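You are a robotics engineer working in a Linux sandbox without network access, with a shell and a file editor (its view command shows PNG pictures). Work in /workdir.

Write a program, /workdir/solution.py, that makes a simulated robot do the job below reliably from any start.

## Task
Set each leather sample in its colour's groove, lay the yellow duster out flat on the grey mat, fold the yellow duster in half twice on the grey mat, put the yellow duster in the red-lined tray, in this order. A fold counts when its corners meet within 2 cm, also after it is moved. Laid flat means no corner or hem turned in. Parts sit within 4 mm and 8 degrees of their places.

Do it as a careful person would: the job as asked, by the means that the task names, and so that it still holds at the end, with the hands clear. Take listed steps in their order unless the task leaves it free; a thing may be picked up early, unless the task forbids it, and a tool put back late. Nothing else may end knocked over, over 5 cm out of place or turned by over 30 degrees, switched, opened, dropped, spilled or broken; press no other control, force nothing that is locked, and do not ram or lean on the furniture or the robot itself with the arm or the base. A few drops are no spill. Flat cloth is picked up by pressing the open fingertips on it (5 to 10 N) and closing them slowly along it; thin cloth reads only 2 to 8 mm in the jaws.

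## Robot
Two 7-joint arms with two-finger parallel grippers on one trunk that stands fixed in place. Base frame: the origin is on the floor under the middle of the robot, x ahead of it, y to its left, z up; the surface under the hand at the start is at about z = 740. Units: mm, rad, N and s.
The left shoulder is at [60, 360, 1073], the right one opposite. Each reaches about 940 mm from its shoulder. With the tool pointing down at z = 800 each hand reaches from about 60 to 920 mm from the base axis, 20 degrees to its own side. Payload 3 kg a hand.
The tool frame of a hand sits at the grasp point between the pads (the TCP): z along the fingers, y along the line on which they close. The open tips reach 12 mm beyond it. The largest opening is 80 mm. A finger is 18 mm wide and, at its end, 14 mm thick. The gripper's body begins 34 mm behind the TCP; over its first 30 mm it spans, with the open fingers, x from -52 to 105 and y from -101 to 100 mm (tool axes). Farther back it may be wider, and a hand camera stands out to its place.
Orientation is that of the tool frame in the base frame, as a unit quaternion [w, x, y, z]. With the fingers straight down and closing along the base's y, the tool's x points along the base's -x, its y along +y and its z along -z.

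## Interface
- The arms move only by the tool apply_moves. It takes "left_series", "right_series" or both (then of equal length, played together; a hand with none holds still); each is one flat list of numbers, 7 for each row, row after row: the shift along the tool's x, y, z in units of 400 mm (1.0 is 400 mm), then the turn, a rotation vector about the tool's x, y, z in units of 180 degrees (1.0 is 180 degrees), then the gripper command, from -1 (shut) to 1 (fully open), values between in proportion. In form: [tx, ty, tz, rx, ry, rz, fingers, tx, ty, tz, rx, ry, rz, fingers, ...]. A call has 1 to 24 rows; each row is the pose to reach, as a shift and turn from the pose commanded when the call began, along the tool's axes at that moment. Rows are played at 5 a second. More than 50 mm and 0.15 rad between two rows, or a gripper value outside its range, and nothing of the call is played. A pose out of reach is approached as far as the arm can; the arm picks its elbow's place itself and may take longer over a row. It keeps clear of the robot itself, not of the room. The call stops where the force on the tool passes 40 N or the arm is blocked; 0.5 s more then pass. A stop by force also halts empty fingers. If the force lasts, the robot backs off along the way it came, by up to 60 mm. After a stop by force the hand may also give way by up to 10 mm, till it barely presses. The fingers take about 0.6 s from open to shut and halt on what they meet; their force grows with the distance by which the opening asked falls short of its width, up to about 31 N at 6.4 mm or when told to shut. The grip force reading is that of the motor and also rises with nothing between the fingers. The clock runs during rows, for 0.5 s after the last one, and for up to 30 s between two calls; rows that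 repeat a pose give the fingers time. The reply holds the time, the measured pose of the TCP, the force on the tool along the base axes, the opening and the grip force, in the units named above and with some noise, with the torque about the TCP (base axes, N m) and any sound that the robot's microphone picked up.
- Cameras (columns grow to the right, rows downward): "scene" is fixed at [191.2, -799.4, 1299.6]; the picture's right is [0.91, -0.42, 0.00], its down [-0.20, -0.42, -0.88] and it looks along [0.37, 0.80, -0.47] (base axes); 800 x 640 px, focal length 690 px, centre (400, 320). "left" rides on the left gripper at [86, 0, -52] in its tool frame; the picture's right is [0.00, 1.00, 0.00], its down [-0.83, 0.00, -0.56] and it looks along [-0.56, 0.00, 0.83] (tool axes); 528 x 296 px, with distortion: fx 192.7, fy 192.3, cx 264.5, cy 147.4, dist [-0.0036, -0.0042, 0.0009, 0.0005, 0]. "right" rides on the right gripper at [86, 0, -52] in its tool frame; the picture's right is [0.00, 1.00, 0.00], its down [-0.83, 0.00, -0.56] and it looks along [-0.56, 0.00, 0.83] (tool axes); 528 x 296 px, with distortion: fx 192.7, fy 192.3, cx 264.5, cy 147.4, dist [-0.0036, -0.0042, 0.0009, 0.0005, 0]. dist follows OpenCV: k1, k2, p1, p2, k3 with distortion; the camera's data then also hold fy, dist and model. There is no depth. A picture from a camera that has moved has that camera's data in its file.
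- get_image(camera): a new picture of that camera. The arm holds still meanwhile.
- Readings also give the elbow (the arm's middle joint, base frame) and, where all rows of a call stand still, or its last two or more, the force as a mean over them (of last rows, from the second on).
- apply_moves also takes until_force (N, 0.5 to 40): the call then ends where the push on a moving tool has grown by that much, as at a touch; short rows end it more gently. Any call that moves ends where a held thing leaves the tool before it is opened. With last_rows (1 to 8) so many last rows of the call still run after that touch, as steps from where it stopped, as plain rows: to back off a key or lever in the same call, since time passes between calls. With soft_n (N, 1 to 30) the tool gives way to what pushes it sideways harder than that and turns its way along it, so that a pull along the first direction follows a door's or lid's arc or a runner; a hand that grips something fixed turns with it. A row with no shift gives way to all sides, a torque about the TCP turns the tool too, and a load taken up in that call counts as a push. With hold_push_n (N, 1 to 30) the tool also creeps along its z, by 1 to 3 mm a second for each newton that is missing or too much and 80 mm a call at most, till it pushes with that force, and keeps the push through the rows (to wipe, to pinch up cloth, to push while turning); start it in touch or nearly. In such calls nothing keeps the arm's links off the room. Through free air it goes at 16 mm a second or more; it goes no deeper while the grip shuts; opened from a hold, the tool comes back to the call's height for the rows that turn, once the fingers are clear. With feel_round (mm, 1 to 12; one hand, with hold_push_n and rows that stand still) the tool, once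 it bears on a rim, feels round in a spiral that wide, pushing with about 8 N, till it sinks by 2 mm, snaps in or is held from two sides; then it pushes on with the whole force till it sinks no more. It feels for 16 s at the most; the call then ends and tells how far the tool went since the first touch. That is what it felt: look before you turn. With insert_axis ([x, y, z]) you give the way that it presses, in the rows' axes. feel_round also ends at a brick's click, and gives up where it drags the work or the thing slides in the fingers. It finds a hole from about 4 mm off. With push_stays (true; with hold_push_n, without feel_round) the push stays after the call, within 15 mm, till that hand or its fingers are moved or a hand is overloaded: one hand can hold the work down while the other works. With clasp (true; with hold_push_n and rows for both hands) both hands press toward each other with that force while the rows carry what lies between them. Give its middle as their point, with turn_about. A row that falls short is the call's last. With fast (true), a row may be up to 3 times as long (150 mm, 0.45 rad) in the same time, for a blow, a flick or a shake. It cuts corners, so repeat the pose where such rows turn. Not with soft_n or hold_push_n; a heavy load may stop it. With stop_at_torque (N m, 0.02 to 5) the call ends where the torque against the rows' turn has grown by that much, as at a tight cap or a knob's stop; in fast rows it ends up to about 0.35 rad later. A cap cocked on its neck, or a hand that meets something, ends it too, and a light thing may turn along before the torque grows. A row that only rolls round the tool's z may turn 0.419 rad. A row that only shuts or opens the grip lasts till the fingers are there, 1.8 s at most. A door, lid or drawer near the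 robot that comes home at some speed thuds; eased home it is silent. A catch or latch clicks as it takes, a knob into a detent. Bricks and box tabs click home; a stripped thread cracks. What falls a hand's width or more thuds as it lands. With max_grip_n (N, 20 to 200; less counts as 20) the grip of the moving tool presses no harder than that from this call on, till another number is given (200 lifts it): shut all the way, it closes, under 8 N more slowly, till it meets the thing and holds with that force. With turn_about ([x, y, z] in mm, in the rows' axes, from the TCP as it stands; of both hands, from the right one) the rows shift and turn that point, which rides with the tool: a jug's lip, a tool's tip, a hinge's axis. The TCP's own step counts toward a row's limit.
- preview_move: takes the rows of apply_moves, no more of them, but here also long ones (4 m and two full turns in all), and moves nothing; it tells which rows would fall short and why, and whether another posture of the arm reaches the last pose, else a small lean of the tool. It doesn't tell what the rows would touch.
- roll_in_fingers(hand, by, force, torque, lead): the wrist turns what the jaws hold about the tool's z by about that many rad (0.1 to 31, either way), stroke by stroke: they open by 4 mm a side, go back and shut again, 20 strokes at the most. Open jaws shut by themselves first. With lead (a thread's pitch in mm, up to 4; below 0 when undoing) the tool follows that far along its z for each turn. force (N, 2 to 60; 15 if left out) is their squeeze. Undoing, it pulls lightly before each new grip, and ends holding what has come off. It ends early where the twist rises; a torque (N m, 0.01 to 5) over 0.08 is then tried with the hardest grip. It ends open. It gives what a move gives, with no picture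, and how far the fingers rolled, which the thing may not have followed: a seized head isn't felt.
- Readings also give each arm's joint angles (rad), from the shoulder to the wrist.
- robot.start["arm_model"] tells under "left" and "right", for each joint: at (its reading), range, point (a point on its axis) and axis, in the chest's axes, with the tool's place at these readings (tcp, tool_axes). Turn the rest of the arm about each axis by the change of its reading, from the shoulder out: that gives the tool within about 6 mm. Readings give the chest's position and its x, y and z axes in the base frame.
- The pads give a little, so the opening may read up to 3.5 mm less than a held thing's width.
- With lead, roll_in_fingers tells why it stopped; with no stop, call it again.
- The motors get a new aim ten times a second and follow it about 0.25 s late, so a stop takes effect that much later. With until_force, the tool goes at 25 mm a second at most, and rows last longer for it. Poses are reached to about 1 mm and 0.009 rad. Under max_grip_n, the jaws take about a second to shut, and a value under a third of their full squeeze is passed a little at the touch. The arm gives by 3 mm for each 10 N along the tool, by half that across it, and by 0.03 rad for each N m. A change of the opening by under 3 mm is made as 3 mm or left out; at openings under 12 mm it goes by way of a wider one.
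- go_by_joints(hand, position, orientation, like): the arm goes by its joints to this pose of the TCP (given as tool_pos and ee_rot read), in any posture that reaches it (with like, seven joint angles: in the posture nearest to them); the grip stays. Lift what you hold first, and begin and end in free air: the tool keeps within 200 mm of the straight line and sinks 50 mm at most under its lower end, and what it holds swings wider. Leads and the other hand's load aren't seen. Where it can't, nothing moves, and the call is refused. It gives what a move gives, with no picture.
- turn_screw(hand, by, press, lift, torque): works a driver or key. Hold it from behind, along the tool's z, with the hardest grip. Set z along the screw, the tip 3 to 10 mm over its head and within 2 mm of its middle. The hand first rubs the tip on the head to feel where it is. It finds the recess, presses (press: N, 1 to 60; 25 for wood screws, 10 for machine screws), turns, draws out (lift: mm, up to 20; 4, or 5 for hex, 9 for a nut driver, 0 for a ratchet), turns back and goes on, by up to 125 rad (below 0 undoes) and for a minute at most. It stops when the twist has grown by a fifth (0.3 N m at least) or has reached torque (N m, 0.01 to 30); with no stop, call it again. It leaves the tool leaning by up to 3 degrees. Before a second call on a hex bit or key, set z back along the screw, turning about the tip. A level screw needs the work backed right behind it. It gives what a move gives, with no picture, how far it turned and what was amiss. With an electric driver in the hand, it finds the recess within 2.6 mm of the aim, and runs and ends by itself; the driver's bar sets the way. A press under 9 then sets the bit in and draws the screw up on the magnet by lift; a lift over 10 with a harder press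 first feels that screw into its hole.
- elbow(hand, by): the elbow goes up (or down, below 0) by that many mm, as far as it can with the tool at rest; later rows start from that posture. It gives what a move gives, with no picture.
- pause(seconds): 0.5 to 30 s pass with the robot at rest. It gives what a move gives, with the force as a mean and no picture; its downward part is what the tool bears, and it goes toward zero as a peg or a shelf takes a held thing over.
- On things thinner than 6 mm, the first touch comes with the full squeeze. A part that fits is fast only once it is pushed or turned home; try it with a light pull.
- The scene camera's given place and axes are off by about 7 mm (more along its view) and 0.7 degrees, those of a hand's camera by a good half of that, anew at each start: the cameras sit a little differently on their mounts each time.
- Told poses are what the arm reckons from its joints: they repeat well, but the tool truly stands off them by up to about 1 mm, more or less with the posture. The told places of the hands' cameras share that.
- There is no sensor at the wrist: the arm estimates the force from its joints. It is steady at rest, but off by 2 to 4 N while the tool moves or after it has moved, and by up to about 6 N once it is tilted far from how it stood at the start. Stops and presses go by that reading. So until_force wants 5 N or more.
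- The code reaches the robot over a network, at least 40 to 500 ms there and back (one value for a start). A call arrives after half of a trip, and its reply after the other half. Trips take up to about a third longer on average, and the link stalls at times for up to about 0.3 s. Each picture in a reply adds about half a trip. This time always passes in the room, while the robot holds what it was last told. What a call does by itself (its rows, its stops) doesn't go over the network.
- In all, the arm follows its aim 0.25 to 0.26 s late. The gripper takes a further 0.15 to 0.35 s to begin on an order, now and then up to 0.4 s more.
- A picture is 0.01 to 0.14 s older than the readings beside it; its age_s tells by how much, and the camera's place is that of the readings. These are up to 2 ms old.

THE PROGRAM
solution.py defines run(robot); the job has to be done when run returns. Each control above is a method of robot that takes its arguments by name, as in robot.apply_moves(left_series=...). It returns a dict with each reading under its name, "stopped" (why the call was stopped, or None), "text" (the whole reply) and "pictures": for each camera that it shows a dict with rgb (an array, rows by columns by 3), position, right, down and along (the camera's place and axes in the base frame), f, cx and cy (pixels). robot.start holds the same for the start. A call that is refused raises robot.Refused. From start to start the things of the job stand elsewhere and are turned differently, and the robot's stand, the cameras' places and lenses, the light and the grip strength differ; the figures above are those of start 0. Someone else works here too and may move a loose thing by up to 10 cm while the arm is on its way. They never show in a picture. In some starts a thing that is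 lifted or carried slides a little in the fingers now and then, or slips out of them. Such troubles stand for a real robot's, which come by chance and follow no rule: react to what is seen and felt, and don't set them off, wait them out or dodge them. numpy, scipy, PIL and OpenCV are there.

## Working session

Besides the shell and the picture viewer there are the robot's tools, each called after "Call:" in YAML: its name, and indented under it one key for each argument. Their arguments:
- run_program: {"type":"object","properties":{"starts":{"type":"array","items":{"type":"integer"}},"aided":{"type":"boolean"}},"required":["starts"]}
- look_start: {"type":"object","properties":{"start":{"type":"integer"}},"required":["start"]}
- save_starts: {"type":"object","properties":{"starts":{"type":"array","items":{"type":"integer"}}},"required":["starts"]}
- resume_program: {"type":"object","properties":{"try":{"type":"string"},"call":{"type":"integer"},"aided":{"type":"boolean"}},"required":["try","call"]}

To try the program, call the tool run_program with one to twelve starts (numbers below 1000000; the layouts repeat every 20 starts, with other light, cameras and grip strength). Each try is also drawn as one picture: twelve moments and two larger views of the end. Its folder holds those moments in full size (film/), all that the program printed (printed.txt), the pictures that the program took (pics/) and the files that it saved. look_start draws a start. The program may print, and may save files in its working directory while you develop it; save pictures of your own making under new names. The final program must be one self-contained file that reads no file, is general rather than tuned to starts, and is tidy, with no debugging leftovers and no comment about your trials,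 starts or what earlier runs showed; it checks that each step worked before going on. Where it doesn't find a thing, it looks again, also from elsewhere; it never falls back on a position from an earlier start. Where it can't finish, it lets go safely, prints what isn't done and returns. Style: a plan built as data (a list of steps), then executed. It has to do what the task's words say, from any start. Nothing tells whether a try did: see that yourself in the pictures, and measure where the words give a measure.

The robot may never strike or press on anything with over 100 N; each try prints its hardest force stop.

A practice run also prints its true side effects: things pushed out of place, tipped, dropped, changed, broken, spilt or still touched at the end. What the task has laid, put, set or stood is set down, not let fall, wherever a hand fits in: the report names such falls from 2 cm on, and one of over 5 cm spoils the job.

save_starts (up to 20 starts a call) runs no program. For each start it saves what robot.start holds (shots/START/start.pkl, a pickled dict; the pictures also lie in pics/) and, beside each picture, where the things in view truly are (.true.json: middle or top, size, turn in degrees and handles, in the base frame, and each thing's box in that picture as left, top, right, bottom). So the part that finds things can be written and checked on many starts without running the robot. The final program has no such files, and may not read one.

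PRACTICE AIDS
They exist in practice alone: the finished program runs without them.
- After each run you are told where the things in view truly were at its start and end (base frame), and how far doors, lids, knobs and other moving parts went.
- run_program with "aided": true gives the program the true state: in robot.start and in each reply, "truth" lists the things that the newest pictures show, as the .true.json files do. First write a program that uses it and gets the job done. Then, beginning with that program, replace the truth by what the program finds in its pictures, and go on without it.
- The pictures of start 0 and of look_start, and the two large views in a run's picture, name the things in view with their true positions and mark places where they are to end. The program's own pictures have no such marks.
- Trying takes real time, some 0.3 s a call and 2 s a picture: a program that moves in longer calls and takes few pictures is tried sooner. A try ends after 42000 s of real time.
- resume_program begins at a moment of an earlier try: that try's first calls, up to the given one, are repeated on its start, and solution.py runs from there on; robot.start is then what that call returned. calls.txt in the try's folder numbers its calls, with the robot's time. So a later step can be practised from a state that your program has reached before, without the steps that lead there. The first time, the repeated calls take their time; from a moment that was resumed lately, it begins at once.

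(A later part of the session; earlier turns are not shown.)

```bash
cd /workdir/src; cat core.py shape.py
```

```text
"""Sets the leather samples in their grooves, then spreads, folds and puts away the duster.

Lengths are in mm and angles in degrees, in the robot's base frame, unless a comment says otherwise.
"""
import math
from collections import namedtuple
from functools import partial

import cv2
import numpy as np
from scipy import ndimage, optimize
from scipy.spatial.transform import Rotation

SIDES = ("left", "right")
TIP = 12.3                                  # the fingertips reach this far beyond the TCP
CAMERA_AT = np.array([86.5, 0.0, -52.0])    # a hand camera's place in the tool frame
FINGERS_DOWN = np.diag([-1.0, 1.0, -1.0])
SHOULDERS = {"left": (60.0, 360.0, 1073.0), "right": (60.0, -360.0, 1073.0)}
LOWEST_YAW = {"left": -225.0, "right": -135.0}


class Hitch(Exception):
    """A move or a check has failed; the step may be attempted again."""


# ---------------------------------------------------------------- geometry

def vec(*parts):
    return np.array(parts, float)


def unit(v):
    return np.asarray(v, float) / np.linalg.norm(v)


def length(v):
    return float(np.linalg.norm(v))


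def at(point, z):
    return vec(point[0], point[1], z)


def heading(angle):
    return vec(math.cos(math.radians(angle)), math.sin(math.radians(angle)))


def bearing(v):
    return math.degrees(math.atan2(v[1], v[0]))


def leftward(v):
    return vec(-v[1], v[0])


def wrap(angle, period=360.0):
    return (angle + period / 2) % period - period / 2


def placed(points, pose):
    """Points of a thing's own frame in the outer frame, given its pose (x, y, yaw)."""
    points = np.array(points, float)
    ahead = heading(pose[2])
    points[..., :2] = points[..., :1] * ahead + points[..., 1:2] * leftward(ahead) + pose[:2]
    return points


def local(points, pose):
    """Points of the outer frame in the frame of a thing with the pose (x, y, yaw)."""
    ahead = heading(pose[2])
    return (np.asarray(points, float)[..., :2] - pose[:2]) @ np.array([ahead, leftward(ahead)]).T


def attitude(turn):
    """The tool's axes for (yaw, pitch, roll); at zero the fingers point down and the camera is on the robot's side."""
    return Rotation.from_euler("ZYX", turn, degrees=True).as_matrix() @ FINGERS_DOWN


def turn_of(axes, yaw):
    """The (yaw, pitch, roll) of the tool's axes, with the yaw nearest to the given one."""
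    turn = Rotation.from_matrix(axes @ FINGERS_DOWN).as_euler("ZYX", degrees=True)
    turn[0] = yaw + wrap(turn[0] - yaw)
    return turn


def leaning(turn, direction, angle):
    """The turn of a hand that leans by the angle, with its wrist toward the level direction."""
    lean = Rotation.from_rotvec(angle * at(leftward(direction), 0), degrees=True).as_matrix()
    return turn_of(lean @ attitude(turn), turn[0])


def yaw_facing(side, direction):
    """The yaw, within the arm's range, at which the hand's camera looks along the direction."""
    return (bearing(direction) - LOWEST_YAW[side]) % 360 + LOWEST_YAW[side]


To = namedtuple("To", "pos turn grip", defaults=(None, None, None))


def vantage(target, distance, yaw, pitch=23.0, grip=None):
    """The hand's pose that has the target in the middle of the free part of its camera's picture."""
    axes = attitude((yaw, pitch, 0.0))
    sight = axes @ vec(-math.sin(math.radians(23)), 0.0, math.cos(math.radians(23)))
    return To(target - distance * sight - axes @ CAMERA_AT, (yaw, pitch, 0.0), grip)


def within_reach(side, pose):
    wrist = pose.pos - 210 * attitude(pose.turn)[:, 2]
    return length(wrist - SHOULDERS[side]) < 790


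# ---------------------------------------------------------------- cameras

class View:
    """A picture with its camera's geometry; mount corrects the camera's told pose, and gain its colour cast."""

    FINGER_ROW = 200

    def __init__(self, picture, mount, gain):
        self.picture, self.gain = picture, gain
        self.rgb = np.asarray(picture["rgb"])
        u, _, vt = np.linalg.svd(np.array([picture["right"], picture["down"], picture["along"]], float))
        told = u @ vt
        self.axes = Rotation.from_rotvec(mount[3:], degrees=True).as_matrix() @ told
        self.eye = np.array(picture["position"], float) + mount[:3] @ told
        self.focal = vec(picture["f"], picture.get("fy", picture["f"]))
        self.middle = vec(picture["cx"], picture["cy"])
        self.dist = np.array(picture.get("dist", np.zeros(5)), float)

    def project(self, points):
        seen = (np.asarray(points, float) - self.eye) @ self.axes.T
        depth = np.maximum(seen[..., 2], 1e-3)
        x, y = seen[..., 0] / depth, seen[..., 1] / depth
        k1, k2, p1, p2, k3 = self.dist
        r2 = np.minimum(x * x + y * y, 3.0)
        gain = 1 + r2 * (k1 + r2 * (k2 + r2 * k3))
        bent = np.stack([x * gain + 2 * p1 * x * y + p2 * (r2 + 2 * x * x),
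                         y * gain + 2 * p2 * x * y + p1 * (r2 + 2 * y * y)], -1)
        return bent * self.focal + self.middle

    def on_level(self, pixels, z):
        """Where the rays through the pixels meet the level z."""
        matrix = np.array([[self.focal[0], 0, self.middle[0]], [0, self.focal[1], self.middle[1]], [0, 0, 1]])
        flat = cv2.undistortPoints(np.asarray(pixels, float).reshape(-1, 1, 2), matrix, self.dist).reshape(-1, 2)
        rays = np.c_[flat, np.ones(len(flat))] @ self.axes
        return self.eye + rays * (z - self.eye[2]) / rays[:, 2:]

    def shows(self, pixels):
        """Which pixels lie in the picture and clear of the hand's own fingers."""
        rows, columns = self.rgb.shape[:2]
        u, v = pixels[..., 0], pixels[..., 1]
        return (u > 2) & (u < columns - 3) & (v > 2) & (v < self.FINGER_ROW)

    def colours(self, pixels):
        """The picture's colours at an array (rows, columns, 2) of pixels."""
        grid = pixels.astype(np.float32)
        return cv2.remap(self.rgb * np.float32(self.gain), grid[..., 0], grid[..., 1], cv2.INTER_LINEAR,
                         borderMode=cv2.BORDER_REPLICATE)

    def white(self):
        """The lightness of the table, on the scale of tones()."""
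        return float(np.log(np.percentile(self.rgb[:self.FINGER_ROW:2, ::2].mean(-1), 90) + 8))


# ---------------------------------------------------------------- arms

class Arms:
    """Plays waypoints on one or both arms and keeps their latest readings."""

    def __init__(self, robot):
        self.robot = robot
        self.reading = robot.start
        self.grip = {side: self.width(side) if self.width(side) > 12 else 0.0 for side in SIDES}
        self.mount = {side: np.zeros(6) for side in SIDES}
        self.gain = {side: np.ones(3) for side in SIDES}
        self.yaw = {side: 0.0 for side in SIDES}
        for side in SIDES:
            self.yaw[side] = yaw_facing(side, heading(self.turn(side)[0]))

    def pos(self, side):
        return np.array(self.reading[side + "_tool_pos"], float)

    def axes(self, side):
        w, x, y, z = self.reading[side + "_ee_rot"]
        return Rotation.from_quat([x, y, z, w]).as_matrix()

    def turn(self, side):
        return turn_of(self.axes(side), self.yaw[side])

    def width(self, side):
        return self.reading[side + "_gripper_width"]

    def look(self, side):
        return View(self.robot.get_image(camera=side)["pictures"][side], self.mount[side], self.gain[side])

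    def wait(self, seconds=0.5):
        self.reading = self.robot.pause(seconds=seconds)

    def untwist(self, side, limit=0.7):
        """Brings the elbow back over the arm if it has wandered; the hand must be well clear of things."""
        joints = self.reading[side + "_joint angles"]
        if abs(joints[2]) > limit:
            offset = (self.pos(side) - SHOULDERS[side])[:2]
            swing = math.radians(bearing(offset))
            upright = [swing, (length(offset) - 450) / 350, 0, joints[3], 0, 1.0, swing - math.radians(self.yaw[side])]
            try:
                self.reading = self.robot.go_by_joints(hand=side, position=self.reading[side + "_tool_pos"],
                                                       orientation=self.reading[side + "_ee_rot"], like=upright)
            except self.robot.Refused:
                self.reading = self.robot.elbow(hand=side, by=200)
            print('untwist', joints, self.reading[side + "_joint angles"], self.reading['stopped'])  #DBG

    def _states(self, ways, step):
        """Cuts the waypoints into rows of (x, y, z, yaw, pitch, roll, grip), equally many for each hand."""
        now = {side: np.r_[self.pos(side), self.turn(side), self.grip[side]] for side in ways}
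        states = {side: [] for side in ways}
        for i in range(max(map(len, ways.values()))):
            aims, count = {}, 0
            for side, way in ways.items():
                aims[side] = aim = now[side].copy()
                for part, value in zip((slice(0, 3), slice(3, 6), slice(6, 7)), way[min(i, len(way) - 1)]):
                    if value is not None:
                        aim[part] = value
                change = aim - now[side]
                count = max(count, length(change[:3]) / step, length(change[3:6]) / 7.5, change.any())
            for side in ways:
                states[side] += list(np.linspace(now[side], aims[side], math.ceil(count) + 1)[1:])
            now = aims
        return states

    def _series(self, side, states):
        origin, axes = self.pos(side), self.axes(side)
        series = []
        for state in states:
            series += list((state[:3] - origin) @ axes / 400)
            series += list(Rotation.from_matrix(axes.T @ attitude(state[3:6])).as_rotvec() / math.pi)
            series.append(np.clip(state[6] / 40 - 1, -1, 1))
        return [float(number) for number in series]

    def move(self, ways, step=40.0, **options):
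        """Plays {side: [To, ...]}. Tells whether a touch that was asked for ended it; any other stop is a Hitch."""
        states = self._states(ways, step)
        count = max(map(len, states.values()))
        for rows in np.array_split(range(count), math.ceil(count / 22)) if count else ():
            part = {side: [states[side][row] for row in rows] for side in ways}
            series = {side + "_series": self._series(side, part[side]) for side in ways}
            try:
                self.reading = self.robot.apply_moves(**series, **options)
            except self.robot.Refused as refusal:
                raise Hitch(f"a move was refused: {refusal}") from refusal
            stopped = self.reading["stopped"]
            for side in ways:
                self.yaw[side] = part[side][-1][3]
                self.grip[side] = self.width(side) if stopped and self.width(side) > 12 else part[side][-1][6]
            if stopped and "as much as was asked" in stopped:
                return True
            if stopped:
                raise Hitch(stopped)
        return False

    def go(self, side, *way, **options):
        return self.move({side: way}, **options)

    def touch(self, side, spot, turn, lowest, highest):
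        """Lowers the TCP over the spot till the hand feels a touch below highest, or reaches lowest."""
        if length(self.pos(side)[:2] - spot[:2]) > 10:
            raise Hitch("the hand does not reach the spot")
        for _ in range(4):
            self.go(side, To(at(spot, lowest), turn), step=2.0, until_force=5)
            if self.pos(side)[2] < highest:
                break
        return self.pos(side)


# ---------------------------------------------------------------- seeing: duster and tray

DUSTER_SIDE = 298.0
TRAY_HALF_SIZE, TRAY_WALL, TRAY_FLOOR, TRAY_HEIGHT = 100.0, 6.0, 4.0, 24.0


class Corner(namedtuple("Corner", "tip hems runs blunt")):
    """A corner of an outline: the ways of its two edges, how far each runs straight, and how much its tip lacks."""

    @property
    def angle(self):
        return math.degrees(math.acos(np.clip(self.hems[0] @ self.hems[1], -1, 1)))

    @property
    def flaw(self):
        """How much, roughly in mm, it differs from a square corner that lies flat."""
        return self.blunt + max(abs(self.angle - 90) - 5, 0) / 2

    def edge_toward(self, point):
        """Which of the two edges leads toward the point."""
        return int(np.argmax(np.array(self.hems) @ (point[:2] - self.tip)))

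    def inward(self, edge):
        """The direction from that edge into the cloth."""
        return leftward(self.hems[edge]) * (1 if edge == 0 else -1)


class Hem(namedtuple("Hem", "ends along outward")):
    """A side of the sheet: the corner for each hand, the way from the right one to the left one, and the way out."""

    @property
    def flaw(self):
        """How much, roughly in mm, it differs from a whole hem that lies flat."""
        left, right = self.ends["left"], self.ends["right"]
        return left.flaw + right.flaw + max(DUSTER_SIDE - 6 - length(left.tip - right.tip), 0) / 1.5

    def turn(self, sign):
        """The turn of the left (sign 1) or right (-1) hand at which it faces the other along the hem."""
        return wrap(bearing(self.along) - 90) - sign * 90, 0, 0


class Outline:
    """The duster's silhouette from above, as points 2 mm apart, counter-clockwise."""

    SPACING = 2.0

    def __init__(self, border, whole):
        walked = np.r_[0, np.cumsum(np.linalg.norm(np.diff(border, axis=0, append=border[:1]), axis=1))]
        steps = np.arange(0, walked[-1], self.SPACING)
        self.points = np.stack([np.interp(steps, walked[:-1], border[:, i]) for i in (0, 1)], -1)
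        self.whole = whole
        moments = cv2.moments(self.points.astype(np.float32))
        self.middle = vec(moments["m10"], moments["m01"]) / moments["m00"]
        self.cover = moments["m00"] / DUSTER_SIDE ** 2

    def farthest(self, direction):
        return self.points[np.argmax(self.points @ direction[:2])]

    def nearest(self, point):
        return self.points[np.argmin(np.linalg.norm(self.points - point[:2], axis=1))]

    def corner(self, near, reach=60.0):
        """The corner at the outline's point nearest to near, from lines along the next reach mm on both sides."""
        index = np.argmin(np.linalg.norm(self.points - near[:2], axis=1))
        lines, runs = [], []
        for sense in (1, -1):
            ahead = np.roll(self.points, -index, axis=0)[::sense][:len(self.points) // 2]
            part = ahead[min(5, len(ahead) - 3):round(reach / self.SPACING)]
            way = np.linalg.svd(part - part.mean(0))[2][0]
            lines.append((part.mean(0), way * np.sign(way @ (part[-1] - part[0]))))
            runs.append(self.straight_run(ahead[3:]))
        (first, first_way), (second, second_way) = lines
        tip = self.points[index]
        if abs(first_way @ second_way) < 0.8:
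            tip = first + first_way * ((second - first) @ leftward(second_way)) / (first_way @ leftward(second_way))
        return Corner(tip, (first_way, second_way), runs, np.linalg.norm(self.points - tip, axis=1).min())

    @staticmethod
    def straight_run(points):
        """How far the points follow a nearly straight line from the first."""
        run = 0.0
        for count in range(6, len(points), 3):
            chord = points[count] - points[0]
            if np.abs((points[:count] - points[0]) @ leftward(unit(chord))).max() > 3 + length(chord) / 25:
                break
            run = length(chord)
        return run

    def box(self):
        """The pose, within 45 degrees of the base's axes, and the size of the tightest rectangle round the outline."""
        yaw = wrap(cv2.minAreaRect(self.points.astype(np.float32))[2], 90)
        own = local(self.points, vec(0, 0, yaw))
        return np.r_[placed((own.max(0) + own.min(0)) / 2, vec(0, 0, yaw)), yaw], np.ptp(own, axis=0)

    def box_corners(self):
        """The outline's corners by their place: {(x sign, y sign): Corner}."""
        yaw = self.box()[0][2]
        return {signs: self.corner(self.farthest(placed(signs, vec(0, 0, yaw))), 80)
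                for signs in ((1, 1), (-1, 1), (-1, -1), (1, -1))}

    def hems(self):
        """The outline's sides by their place; at the left and right ones, that side's hand has the far corner."""
        corners, hems = self.box_corners(), {}
        for place, left, right in (("far", (1, 1), (1, -1)), ("near", (-1, 1), (-1, -1)),
                                   ("left", (1, 1), (-1, 1)), ("right", (-1, -1), (1, -1))):
            way = corners[left].tip - corners[right].tip
            along = way / max(length(way), 1e-6)
            hems[place] = Hem({"left": corners[left], "right": corners[right]}, along,
                              leftward(along) * (-1 if place == "far" else 1))
        return hems

    def dent(self):
        """How far the outline strays from the straight lines between its four corners."""
        tips = np.array([corner.tip for corner in self.box_corners().values()], np.float32)
        return max(abs(cv2.pointPolygonTest(tips, tuple(point), True)) for point in self.points[::3])


def trace_duster(view, z):
    """The outline of the duster in a view, taken at the level z, or None."""
    plan = Plan(view, view.eye, 1200, z, 1.5)
    _, red, yellow = np.moveaxis(tones(plan.rgb), -1, 0)
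    strength = np.where(plan.seen & (red > -0.15), yellow - 1.5 * np.maximum(red, 0.1), 0)
    labels, count = ndimage.label(ndimage.binary_opening(strength > 0.36, iterations=2))
    sizes = np.bincount(labels.ravel())[1:] * plan.scale ** 2
    if count == 0 or sizes.max() < 3000:
        return None
    cloth = ndimage.binary_fill_holes(labels == 1 + np.argmax(sizes))
    cloth = ndimage.binary_dilation(cloth, iterations=4, mask=strength > 0.36)
    # On the dark mat the true edge lies where the colour is half way, which is farther in.
    shine = plan.rgb[..., :2].mean(-1) - plan.rgb[..., 2]
    cloth &= (shine > 0.5 * ndimage.maximum_filter(shine, 7)) | ndimage.binary_erosion(cloth, iterations=3)
    border = max(cv2.findContours(cloth.astype(np.uint8), cv2.RETR_EXTERNAL, cv2.CHAIN_APPROX_NONE)[0], key=len)
    border = ndimage.gaussian_filter1d(plan.point(border[:, 0, ::-1]), 1.0, axis=0, mode="wrap")
    return Outline(border, plan.seen[ndimage.binary_dilation(cloth, iterations=3)].all())


def spot_tray(view, table):
    """The pose of the tray with the red lining, or None."""
    plan = Plan(view, view.eye, 1200, table + TRAY_FLOOR, 2.5)
    light, red, yellow = np.moveaxis(tones(plan.rgb), -1, 0)
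    lining = plan.seen & (red > 0.38) & (yellow < red - 0.05) & (light < view.white() - 0.7)

    def shape(points):
        distance = square_distance(points, TRAY_HALF_SIZE - TRAY_WALL)
        return share((distance < 0) & (distance > -20)) - share((distance > 0) & (distance < 12))

    pose, score = plan.peak(*plan.match(lining, shape, 160, range(-45, 45, 2)))
    spot_tray.info = score  #DBG
    return pose if score > 0.4 else None
```

```bash
cd /workdir/src; cat cloth.py
```

```text
# ---------------------------------------------------------------- the duster: grips and strokes

HANDS = (("left", 1), ("right", -1))


class ClothHands:
    """The ways in which the hands look at, take, lay down and smooth the duster."""

    SEARCH_SPOTS = ((150, 280), (0, 0), (-60, 280), (100, -200), (220, 420))

    def __init__(self, site):
        self.site, self.arms = site, site.arms
        self.spot = None        # where the duster is thought to be
        self.outline = None     # as last seen; None once the duster has been handled

    def holds(self, side):
        return self.arms.grip[side] < 8 and self.arms.width(side) > 0.7

    def look_down(self, spot, distance, side="left"):
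        """A view of the spot from as nearly straight above as the arm reaches."""
        site = self.site
        poses = [vantage(at(spot, site.table), distance, site.mat[2], pitch, 44) for pitch in range(23, -18, -5)]
        site.travel(side, next((pose for pose in poses if within_reach(side, pose)), poses[-1]), 90)
        return self.arms.look(side)

    def survey(self, distance=430):
        """The duster's whole outline, seen from above with the hands out of the way."""
        site, arms = self.site, self.arms
        arms.move({"right": site.aside("right"), "left": site.aside("left")[:1]})
        arms.untwist("right")
        for spot in [self.spot] * (self.spot is not None) + [site.point(*spot) for spot in self.SEARCH_SPOTS]:
            for _ in range(3):
                outline = trace_duster(self.look_down(spot, distance), site.table + 4)
                if outline is None:
                    break
                centred = length(outline.middle - spot[:2]) < distance / 5
                spot = outline.middle
                if outline.whole and centred:
                    self.spot = spot
                    dbg_cloth(self, outline)  #DBG
                    return outline
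                distance += 0 if outline.whole or not centred else 70
        raise Hitch("the yellow duster is not found")

    def glance(self, side, spot):
        """The outline as far as this hand sees it while the other one holds on to the duster."""
        outline = trace_duster(self.look_down(spot, 400, side), self.site.table + 4)
        if outline is None or not any(map(self.holds, SIDES)):
            raise Hitch("the duster is not where it was laid")
        dbg_cloth(self, outline)  #DBG
        return outline

    def fingers_fit(self, spot, turn, opening):
        """Whether fingertips set down round the spot stay off the tray's walls and the board."""
        site = self.site
        across = np.linspace(-1, 1, 9) * (opening / 2 + 14)
        tips = placed([(x, y) for x in (-9, 9) for y in across], np.r_[spot[:2], turn[0]])
        walls = np.abs(square_distance(local(tips, site.tray), TRAY_HALF_SIZE - TRAY_WALL / 2)) - TRAY_WALL / 2
        return min(walls.min(), square_distance(local(tips, site.board), BOARD_HALF_SIZE).min()) > 4

    def can_pinch(self, side, spot, turn, opening=44):
        return within_reach(side, To(at(spot, self.site.table + 100), turn)) and self.fingers_fit(spot, turn, opening)

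    def press(self, side, spot, turn, opening, hover=50):
        """Sets the fingertips on the cloth at the spot. Returns the TCP's place at the touch."""
        site, arms = self.site, self.arms
        if not self.fingers_fit(spot, turn, opening):
            raise Hitch("the tray or the board is in the fingers' way")
        spot = spot[:2] - TIP * attitude(turn)[:2, 2]
        level = site.contact[side] + 9 * math.sin(math.radians(abs(turn[1])))
        if square_distance(local(spot, site.tray), TRAY_HALF_SIZE) < 0:
            level += TRAY_FLOOR
        site.travel(side, To(at(spot, level + 12), turn, opening), hover + TIP)
        return arms.touch(side, spot, turn, level - 4, level + 8)

    def pinch(self, side, spot, turn, opening=44, drift=(0, 0), hover=50, last_turn=None):
        """Presses the open fingertips on the cloth and shuts them slowly along it; drift steers where they meet.

        With last_turn, the hand turns to that while the pleat still stands loose between the fingers.
        """
        start = self.press(side, spot, turn, opening, hover) - (0, 0, 1)
        print('z%.1f' % (start[2] + 1 - self.site.contact[side]), end=' ')  #DBG
        rows = [(width, 0, turn) for width in np.linspace(opening, 10, 1 + round((opening - 10) / 4))[1:]]
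        rows += [(10, 0, turn)] * 2
        if last_turn is not None:
            rows += [(10, 3, turn), (10, 4.5, last_turn)]
        rows += [(0, rows[-1][1] + rise, None) for rise in ((3, 6, 8, 9) if last_turn is None else (1, 2, 4, 6))]
        rub = 0.6 * attitude(turn)[:, 0]
        self.arms.go(side, *(To(start + at(drift, 0) * (opening - width) / 2 + rub * (-1) ** i + (0, 0, rise), turn, width)
                             for i, (width, rise, turn) in enumerate(rows)))
        print('w%.1f' % self.arms.width(side), end=' ')  #DBG
        return self.holds(side)

    def catch(self, side, spot, turn, inward, opening=44, drift=0.0, hover=50):
        """Pinches the cloth at the spot or, failing that, farther inward."""
        for depth, share in ((0, drift), (16, 0), (30, 0)):
            there = spot + depth * inward
            if self.fingers_fit(there, turn, opening) and self.pinch(side, there, turn, opening, share * inward, hover):
                return
        raise Hitch("the fingers did not catch the cloth")

    @staticmethod
    def across(along, natural):
        """The turn at which the fingers shut across a direction; of the two ways round, the one nearer to natural."""
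        return natural + wrap(bearing(along) - natural, 180), 0, 0

    def corner_grasp(self, corner, edge, natural):
        """The spot and the turn for taking a corner by one of its edges, with one fingertip beside the cloth."""
        along, turn = corner.hems[edge], self.across(corner.hems[edge], natural)
        spots = [corner.tip + inset * along + 12 * corner.inward(edge) for inset in (16, 21, 26, 31)]
        return next((spot for spot in spots if self.fingers_fit(spot, turn, 44)), spots[0]), turn

    def take_corner(self, side, corner, edge, natural):
        self.catch(side, *self.corner_grasp(corner, edge, natural), corner.inward(edge), drift=0.75)

    def release(self, side):
        here = self.arms.pos(side)
        self.arms.go(side, To(grip=20), To(grip=50), To(here + (0, 0, 1), grip=60), To(here + (0, 0, 70)), step=20)

    def pair(self, frame, x, z, span, grip=None, pitch=0.0, lean=0.0):
        """Both hands facing each other, span apart across the frame's x axis, toward which their wrists lean."""
        return {side: To(at(placed(vec(x, sign * span / 2), frame), self.site.table + z),
                         leaning((frame[2] - sign * 90, pitch, 0), heading(frame[2]), lean), grip) for side, sign in HANDS}

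    def both(self, *pairs, step):
        self.arms.move({side: [pair[side] for pair in pairs] for side in SIDES}, step)

    def between_hands(self):
        """The frame of pair() that the hands stand in, and their span."""
        left, right = (self.arms.pos(side)[:2] for side in SIDES)
        return np.r_[(left + right) / 2, wrap(bearing(left - right) - 90)], length(left - right)

    def raise_and_carry(self, frame, x, z, span, pitch=0.0, rise_first=1.0):
        """Lifts what both hands hold and takes it to x of the frame; a share rise_first of the lift comes first."""
        start, _ = self.between_hands()
        goal = np.r_[placed(vec(x, 0), frame), frame[2]]
        count = max(4, math.ceil(abs(goal[2] - start[2]) / 6))
        low = self.arms.pos("left")[2] - self.site.table
        heights = np.linspace(low + rise_first * (z - low), z, count + 1)
        self.both(*(self.pair(between, 0, height, span, pitch=pitch)
                    for between, height in zip(np.linspace(start, goal, count + 1), heights)), step=24)

    def wipe_off(self, frame, x, span, distance):
        """Opens the fingers while they stroke on by the distance, which smooths the part that they held."""
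        way = np.sign(distance)
        self.both(*(self.pair(frame, x + shift, z, span, grip) for shift, z, grip in (
            (2 * way, 23, 15), (4 * way, 23, 40), (0.65 * distance, 21, 60), (distance, 21, 60), (distance, 60, 60))),
            step=10)

    def let_go(self):
        """Lowers whatever the hands hold to just over the table, opens them and raises them."""
        site, arms = self.site, self.arms
        self.outline = None
        holding = [side for side in SIDES if self.holds(side)]
        if holding:
            shift = site.point(0, 0) - np.mean([arms.pos(side) for side in holding], axis=0)
            shift *= min(arms.pos(side)[2] for side in holding) > site.table + 100
            arms.move({side: [To(at(arms.pos(side) + shift, arms.pos(side)[2])),
                              To(at(arms.pos(side) + shift, site.table + 45))] for side in holding}, step=25)
        arms.move({side: [To(arms.pos(side) + (0, 0, 4), grip=30), To(grip=60), To(arms.pos(side) + (0, 0, 5))]
                   + site.aside(side)[:1] for side in SIDES}, step=25)


# ---------------------------------------------------------------- the duster: spreading, folding, putting away

class Folder(ClothHands):
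    """Lays the duster out flat, folds it twice and puts it in the tray."""

    FAR_LIMIT = 165.0   # how far beyond the mat's middle a low hand may go
    NEAR_LIMIT = 315.0  # how near to the robot's middle low hands can face each other
    PITCH = -13.0       # keeps the wrists apart when the hands work close together

    def __init__(self, site):
        super().__init__(site)
        self.folds = 0

    def seen(self):
        if self.outline is None:
            self.outline = self.survey(260 if self.folds else 430)
        return self.outline

    def handle(self):
        """The present outline, which is forgotten since the duster is about to be moved."""
        outline, self.outline = self.seen(), None
        return outline

    def find_tray(self):
        site = self.site
        self.arms.move({"right": site.aside("right")})
        for spot in [site.tray] * (site.tray is not None) + [site.point(*spot) for spot in self.SEARCH_SPOTS[2::-1]]:
            for distance in (340, 260, 260):
                pose = spot_tray(self.look_down(spot, distance), site.table)
                if pose is None:
                    break
                if distance < 300 and length(pose[:2] - spot[:2]) < 25:
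                    site.tray = pose
                    print('tray', (pose - np.r_[T('red-lined')['centre'][:2], T('red-lined')['yaw'] + 90]).round(1), self.lane() - site.mat)  #DBG
                    return
                spot = pose
        raise Hitch("the red-lined tray is not found")

    def lane(self):
        """The frame along whose x axis the duster is laid: on the mat, and between the board and the tray."""
        site = self.site
        square = np.array([(1, 1), (1, -1), (-1, 1), (-1, -1)])
        right = local(placed(square * BOARD_HALF_SIZE, site.board), site.mat)[:, 1].max() + 168
        left = local(placed(square * TRAY_HALF_SIZE, site.tray), site.mat)[:, 1].min() - 168
        y = np.clip(-0.2 * site.mat[1], right, left) if right < left else (right + left) / 2
        return np.r_[site.point(0, np.clip(y, -45, 55))[:2], site.mat[2]]

    # ---- from a heap to an open sheet

    def trail(self, heap):
        """Lets the duster hang from one of its tips and lays it down in a line. Returns the way to its tail."""
        site, arms = self.site, self.arms
        for tip in sorted(heap.points, key=lambda point: -length(point - heap.middle)):
            inward = unit(heap.middle - tip)
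            spot, turn = tip + 28 * inward, self.across(leftward(inward), -20)
            if self.can_pinch("left", spot, turn):
                break
        else:
            raise Hitch("the duster is out of reach")
        print('tip', dbg_corner(tip), end=' ')  #DBG
        self.catch("left", spot, turn, inward, hover=90)
        here, start, end = arms.pos("left"), site.point(-70, -90, 390), site.point(140, 300, 30)
        while not within_reach("left", To(start, (0, 0, 0))):
            start[:2] += 5 * unit((SHOULDERS["left"] - start)[:2])
        arms.go("left", To(at(here + 0.2 * (start - here), site.table + 200)),
                To(at(here + 0.5 * (start - here), start[2]), (-30, 0, 0)), To(start), To(start + (0, 0, 1)),
                To(at((start + end) / 2, site.table + 230)), To(at(end + 0.08 * (start - end), end[2] + 15)), To(end), step=30)
        self.spot = site.point(60, 130)
        return unit((start - end)[:2])

    def open_up(self):
        """Finds two corners of one hem by letting the duster hang, since its lowest point is always a corner."""
        site, arms, lane = self.site, self.arms, self.lane()
        tailward = self.trail(self.handle())
        rope = self.glance("right", site.point(0, 20))
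        first = rope.corner(rope.farthest(tailward), 45)
        print('A', round(first.angle), np.round(first.runs), round(first.blunt), round(length(first.tip - arms.pos("left")[:2])), dbg_corner(first.tip), end=' ')  #DBG
        if length(first.tip - arms.pos("left")[:2]) < 190:
            raise Hitch("no corner has come free")
        self.take_corner("right", first, int(np.argmax(first.runs)), site.mat[2] + 70)
        self.hang_and_lay(lane, 385, 130, self.PITCH)
        self.release("left")

        sail = self.glance("left", placed(vec(0, 60), lane))
        held = arms.pos("right")[:2]
        second = sail.corner(sail.farthest(-heading(lane[2])), 50)
        print('D', round(second.angle), np.round(second.runs), round(second.blunt), round(length(second.tip - held)), dbg_corner(second.tip), end=' ')  #DBG
        if length(second.tip - held) < 200:
            raise Hitch("no second corner has come free")
        # Two corners may lie on each other here; with both fingertips on the cloth only the upper one is caught.
        edge = second.edge_toward(held)
        spot = second.tip + 24 * second.hems[edge] + 36 * second.inward(edge)
        yaw = self.across(second.hems[edge], site.mat[2] - 50)[0]
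        self.catch("left", spot, (yaw, self.PITCH / 2, 0), second.inward(edge), 40)
        self.lay_out()

    def hang_and_lay(self, frame, widest, end, pitch=0.0):
        """Hangs the duster from both hands, pulls it taut and draws it down on to the mat, to x = end of the frame."""
        start = end - 320
        self.raise_and_carry(frame, start, 295, self.between_hands()[1], rise_first=0.4)
        print('span %.0f' % self.between_hands()[1], end='>')  #DBG
        taut = self.arms.move({side: [pose] for side, pose in self.pair(frame, start, 295, widest).items()}, 4, until_force=6)
        span = self.between_hands()[1] - 4 * taut
        print('%.0f' % span, end=' ')  #DBG
        self.both(self.pair(frame, start, 294, span), self.pair(frame, end - 40, 38, span, pitch=pitch),
                  self.pair(frame, end, 23, span, pitch=pitch), step=22)
        self.spot = placed(vec(end - 130, 0), frame)
        return span

    def lay_out(self):
        """Lays down the duster, held by the corners of a hem."""
        lane, end = self.lane(), self.FAR_LIMIT - 40
        self.wipe_off(lane, end, self.hang_and_lay(lane, 264, end), 40)

    # ---- from an open sheet to a flat one

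    def is_flat(self):
        outline = self.seen()
        corners = outline.box_corners().values()
        return (outline.cover > 0.95 and outline.box()[1].min() > DUSTER_SIDE - 8 and outline.dent() < 11
                and all(corner.flaw < 8 for corner in corners) and on_mat(outline.points, self.site.mat).max() < 15)

    def smooth(self, hem, pull):
        """Strokes the corners of a hem down with the shut fingertips, and draws the sheet on by them along the lane."""
        site, arms, lane = self.site, self.arms, self.lane()
        turns = {side: hem.turn(sign) for side, sign in HANDS}
        spots = {}
        for side, sign in HANDS:
            choice = [hem.ends[side].tip - inset * sign * hem.along - 11 * hem.outward for inset in range(9, 40, 3)]
            spots[side] = next((spot for spot in choice if self.fingers_fit(spot, turns[side], 0)), choice[-1])
        arms.move({side: [To(at(spots[side] - 20 * sign * hem.along - 36 * hem.outward, site.contact[side] + rise), turns[side], 0)
                          for rise in (60, 12)] for side, sign in HANDS})
        arms.move({side: [To(at(spots[side] - 16 * sign * hem.along - 30 * hem.outward, site.contact[side] + 5)),
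                          To(at(spots[side], site.contact[side] + 4.5))] for side, sign in HANDS}, step=6)
        starts = {side: arms.touch(side, spots[side], turns[side], site.contact[side] - 4, site.contact[side] + 8)
                  for side in SIDES}
        middle = local((hem.ends["left"].tip + hem.ends["right"].tip) / 2, lane)
        shift = placed(vec(pull, np.clip(-middle[1], -abs(pull) / 3, abs(pull) / 3)), vec(0, 0, lane[2]))
        ends = {side: starts[side] + at(shift + 2 * sign * hem.along, -0.5) for side, sign in HANDS}
        arms.move({side: [To(starts[side] - (0, 0, 0.5)), To(ends[side]), To(ends[side] + (0, 0, 6)), To(ends[side] + (0, 0, 60))]
                   for side in SIDES}, step=10)

    def grasps(self, hem):
        """For each hand, the corner of the hem, the edge to take it by and the yaw to come near."""
        return {side: (hem.ends[side], hem.ends[side].edge_toward(hem.ends[side].tip - sign * hem.along), hem.turn(sign)[0])
                for side, sign in HANDS}

    def lay_again(self, hem):
        """Takes the sheet up by the corners of a hem and lays it down afresh."""
        site = self.site
        self.handle()
        self.arms.move({side: [To(site.clear_of_leaflet(at(hem.ends[side].tip, site.table + 90)), hem.turn(sign), 44)]
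                        for side, sign in HANDS})
        for side, grasp in self.grasps(hem).items():
            self.take_corner(side, *grasp)
        self.lay_out()

    def spread(self):
        """Brings the duster one stage nearer to lying flat."""
        self.folds = 0
        if self.site.tray is None:
            self.find_tray()
        outline = self.seen()
        hems = outline.hems()
        # The far hem is the one that was held last: if that did not make the sheet flat, another one is better.
        flaws = {place: hem.flaw + 5 * (place == "far") for place, hem in hems.items()
                 if all(self.can_pinch(side, *self.corner_grasp(*grasp)) for side, grasp in self.grasps(hem).items())}
        place = min(flaws, key=flaws.get, default=None)
        print('flaws', {k: round(v) for k, v in flaws.items()}, end=' ')  #DBG
        if outline.cover < 0.58 or place is None or flaws[place] > 70:
            self.open_up()
        else:
            self.lay_again(hems[place])
        outline = self.seen()
        near = outline.hems()["near"]
        if outline.cover > 0.88 and near.flaw < 30 and abs(local(outline.middle, self.lane())[1]) < 15:
            self.handle()
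            self.smooth(near, -np.clip(185 + min(local(end.tip, self.site.mat)[0] for end in near.ends.values()), 2, 45))
            self.smooth(self.handle().hems()["far"], 4)

    # ---- folding

    def lies_folded(self, folds):
        """Whether the duster has been folded that often, and no layer or corner stands out from the others."""
        if self.folds != folds:
            return False
        outline = self.seen()
        excess = np.sort(outline.box()[1]) - DUSTER_SIDE * vec(0.5, 1 / folds)
        return excess.max() < 30 and excess.min() > -20 and outline.cover * 2 ** folds > 0.85

    def is_folded(self, folds):
        return self.lies_folded(folds) and on_mat(self.seen().points, self.site.mat).max() < 25

    def is_put_away(self):
        return self.lies_folded(2) and square_distance(local(self.seen().points, self.site.tray), TRAY_HALF_SIZE).max() < -2

    def fold_first(self):
        """Lifts the sheet by the middles of its side hems, and draws it down doubled till the hems trail behind."""
        site, outline, lane = self.site, self.handle(), self.lane()
        corners = outline.box_corners()
        middles = {side: outline.nearest((corners[1, sign].tip + corners[-1, sign].tip) / 2) for side, sign in HANDS}
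        along = unit(middles["left"] - middles["right"])
        turns = {side: (bearing(along) - 90 - sign * 90, 0, 0) for side, sign in HANDS}
        self.arms.move({side: [To(at(middles[side], site.table + 90), turns[side], 46)] for side in SIDES})
        # The far half will be the lower layer, which has the longer way round the crease.
        for side, sign in HANDS:
            self.catch(side, middles[side] - 18 * sign * along + 5 * leftward(along), turns[side], -sign * along, 46)
        span = self.between_hands()[1] - 1
        start = max(-190, self.NEAR_LIMIT - lane[0])
        self.raise_and_carry(lane, start, 165, span)
        self.both(*(self.pair(lane, x, z, span) for x, z in ((start, 164), (start + 10, 142), (start + 140, 40), (70, 23))), step=15)
        self.wipe_off(lane, 70, span, 45)
        self.spot, self.folds = placed(vec(15, 0), lane), 1

    def take_crease(self, side, watcher, spot, turn):
        """Pinches the strip's crease at the spot. Returns the hems as the other hand then sees them."""
        site, arms = self.site, self.arms
        if not self.pinch(side, spot, (turn[0], 0, 0), hover=40, last_turn=turn):
            raise Hitch("the fingers did not catch the crease")
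        outline = trace_duster(arms.look(watcher), site.table + 4)
        hems = outline and outline.hems()["near"]
        dbg_cloth(self); print('uneven %.1f' % self.unevenness(side, hems), end=' ')  #DBG
        if hems is None or abs(self.unevenness(side, hems)) > 8:
            arms.go(side, To(at(spot, site.contact[side] + 3)), To(grip=20), To(grip=44), step=4)
            raise Hitch("the crease was not caught in its middle")
        return hems

    def unevenness(self, side, hems):
        """How far to the left of its middle the hand holds the crease, by its distances from the hems' corners."""
        left, right = (length(hems.ends[end].tip - self.arms.pos(side)[:2]) for end in SIDES)
        return 0.65 * (right - left)

    def fold_second(self):
        """Lifts the strip by the middles of its long edges, turns it and lays it down doubled.

        A pinch on the hems would catch only the upper one. So the crease is drawn away from them, which raises a
        pleat of both layers between the open fingers of the other hand.
        """
        site, arms, outline, lane = self.site, self.arms, self.handle(), self.lane()
        ends, along, across = outline.hems()["far"]
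        crease, yaw = outline.nearest((ends["left"].tip + ends["right"].tip) / 2), bearing(across)
        (near, sign), (far, _) = HANDS if crease[1] < 25 else HANDS[::-1]
        turn = (yaw + sign * 180, self.PITCH, 0)
        bias = -2.5 * sign     # the half that will lie underneath has the longer way round the new crease
        arms.move({near: [To(at(crease - 230 * across, site.table + 190), (yaw, 0, 0), 40)],
                   far: [To(site.clear_of_leaflet(at(crease - 250 * sign * along, site.table + 160)), turn)]})
        hems = self.take_crease(far, near, crease - 6 * across + bias * along, turn)
        held = arms.pos(far)
        middle = (hems.ends["left"].tip + hems.ends["right"].tip + (bias + self.unevenness(far, hems)) * along) / 2
        across = unit(held[:2] - middle)
        guide = at(held[:2] - (outline.box()[1].min() - 17) * across, site.contact[near] + 8)
        arms.go(near, To(guide + at(-40 * across, 30), (bearing(across), self.PITCH, 0)), To(guide + (0, 0, 20)), To(guide), step=15)
        self.arms.look(near, 'guide')  #DBG
        guide += at(33 * across, 0)
        arms.move({far: [To(held + (0, 0, 25)), To(held + at(30 * across, 25))], near: [To(), To(guide)]}, step=6)
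        self.arms.look(near, 'pleat')  #DBG
        arms.go(near, *(To(guide + (0, 0, rise), grip=grip) for rise, grip in ((-1, 25), (0, 12), (1, 0), (2, 0), (3, 0))))
        self.arms.look(near, 'shut'); print('pleat w', arms.width(near), end=' '); dbg_cloth(self)  #DBG
        if arms.width(near) < 2.6:
            raise Hitch("the fingers did not catch both hems")
        span = self.between_hands()[1] - 2
        self.raise_and_carry(lane, -130, 165, span + 2, self.PITCH - 5)
        self.arms.look(near, 'hang'); dbg_cloth(self); scene(arms, 'hang2'); print(span, arms.width(near), arms.width(far))  #DBG
        self.lay_folded(lane, span, (-130, 164, 0), (10, 41, 0), (75, 24, 0))
        self.spot, self.folds = placed(vec(20, 0), lane), 2

    def lay_folded(self, frame, span, *way):
        """Draws the hanging duster down along the way of (x, z, lean), and lets go of it with a short stroke onward."""
        self.both(*(self.pair(frame, x, z, span, None, self.PITCH, lean) for x, z, lean in way), step=14)
        x, z, lean = way[-1]
        self.both(*(self.pair(frame, x + shift, z + rise, span, grip, self.PITCH, lean)
                    for shift, rise, grip in ((0, 0, 15), (2, 0, 38), (12, 1, 38), (14, 50, 38))), step=10)
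        self.both(self.pair(frame, x + 40, z + 120, span + 160), step=40)

    def take_packet(self, opening):
        """Takes the folded duster by both ends of its last crease. Returns the crease's frame and the hands' span."""
        arms = self.arms
        ends, along, outward = self.handle().hems()["far"]
        crease = np.r_[(ends["left"].tip + ends["right"].tip) / 2, bearing(outward)]
        span = length(ends["left"].tip - ends["right"].tip) - 30
        # The outer fingers, a little lower than the inner ones, push the crease up into the jaws.
        grasps = self.pair(crease, 8 - opening / 2, 70, span, opening, self.PITCH, 3)
        arms.move({side: [pose._replace(pos=pose.pos + at(90 * sign * along, 60)), pose]
                   for (side, sign), pose in zip(HANDS, grasps.values())})
        starts = {side: self.press(side, pose.pos + TIP * attitude(pose.turn)[:, 2], pose.turn, opening) - (0, 0, 1)
                  for side, pose in grasps.items()}
        scoop = [(0.47 * (opening - width), 0, width) for width in np.linspace(opening, 10, 10)[1:]]
        scoop += [(0.47 * opening, rise, 0) for rise in (2, 4, 5, 6, 7)]
        # The crease is then stood up, and the jaws slide down it to hold the inner layers too.
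        back = 0.47 * opening + 10
        slide = [(back, 14, 0), (back, 19, 0), (back, 20, 20), (back, 19, 20), (back, 18, 20), (back, 11, 20), (back, 5, 20)]
        slide += [(back, rise, 0) for rise in (4, 5, 6, 7, 8, 9)]
        for stroke in (scoop, slide):
            arms.move({side: [To(starts[side] + at(-shift * outward, rise), grip=width) for shift, rise, width in stroke]
                       for side in SIDES})
            print('regrasp', arms.width("left"), arms.width("right"), end=' ')  #DBG
        self.arms.look("left", 'regrasp'); self.arms.look("right", 'regrasp'); dbg_cloth(self)  #DBG
        if not all(map(self.holds, SIDES)):
            raise Hitch("the fingers did not catch the folded duster")
        return crease, span

    def put_away(self):
        """Lifts the folded duster off the mat and lays it in the tray; leaning wrists keep the arms off the trunk."""
        site = self.site
        self.find_tray()
        crease, span = self.take_packet(44)
        self.both(self.pair(crease, -90, 100, span, None, self.PITCH), self.pair(crease, -100, 175, span, None, self.PITCH, 25),
                  self.pair(site.tray, -84, 170, span, None, self.PITCH, 25), step=22)
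        self.arms.look("left", 'hang'); dbg_cloth(self); scene(self.arms, 'hang'); print(self.arms.width("left"), self.arms.width("right"))  #DBG
        self.lay_folded(site.tray, span, (-78, 135, 25), (12, 48, 14), (46, 28, 8))
        self.spot = site.tray[:2]
```

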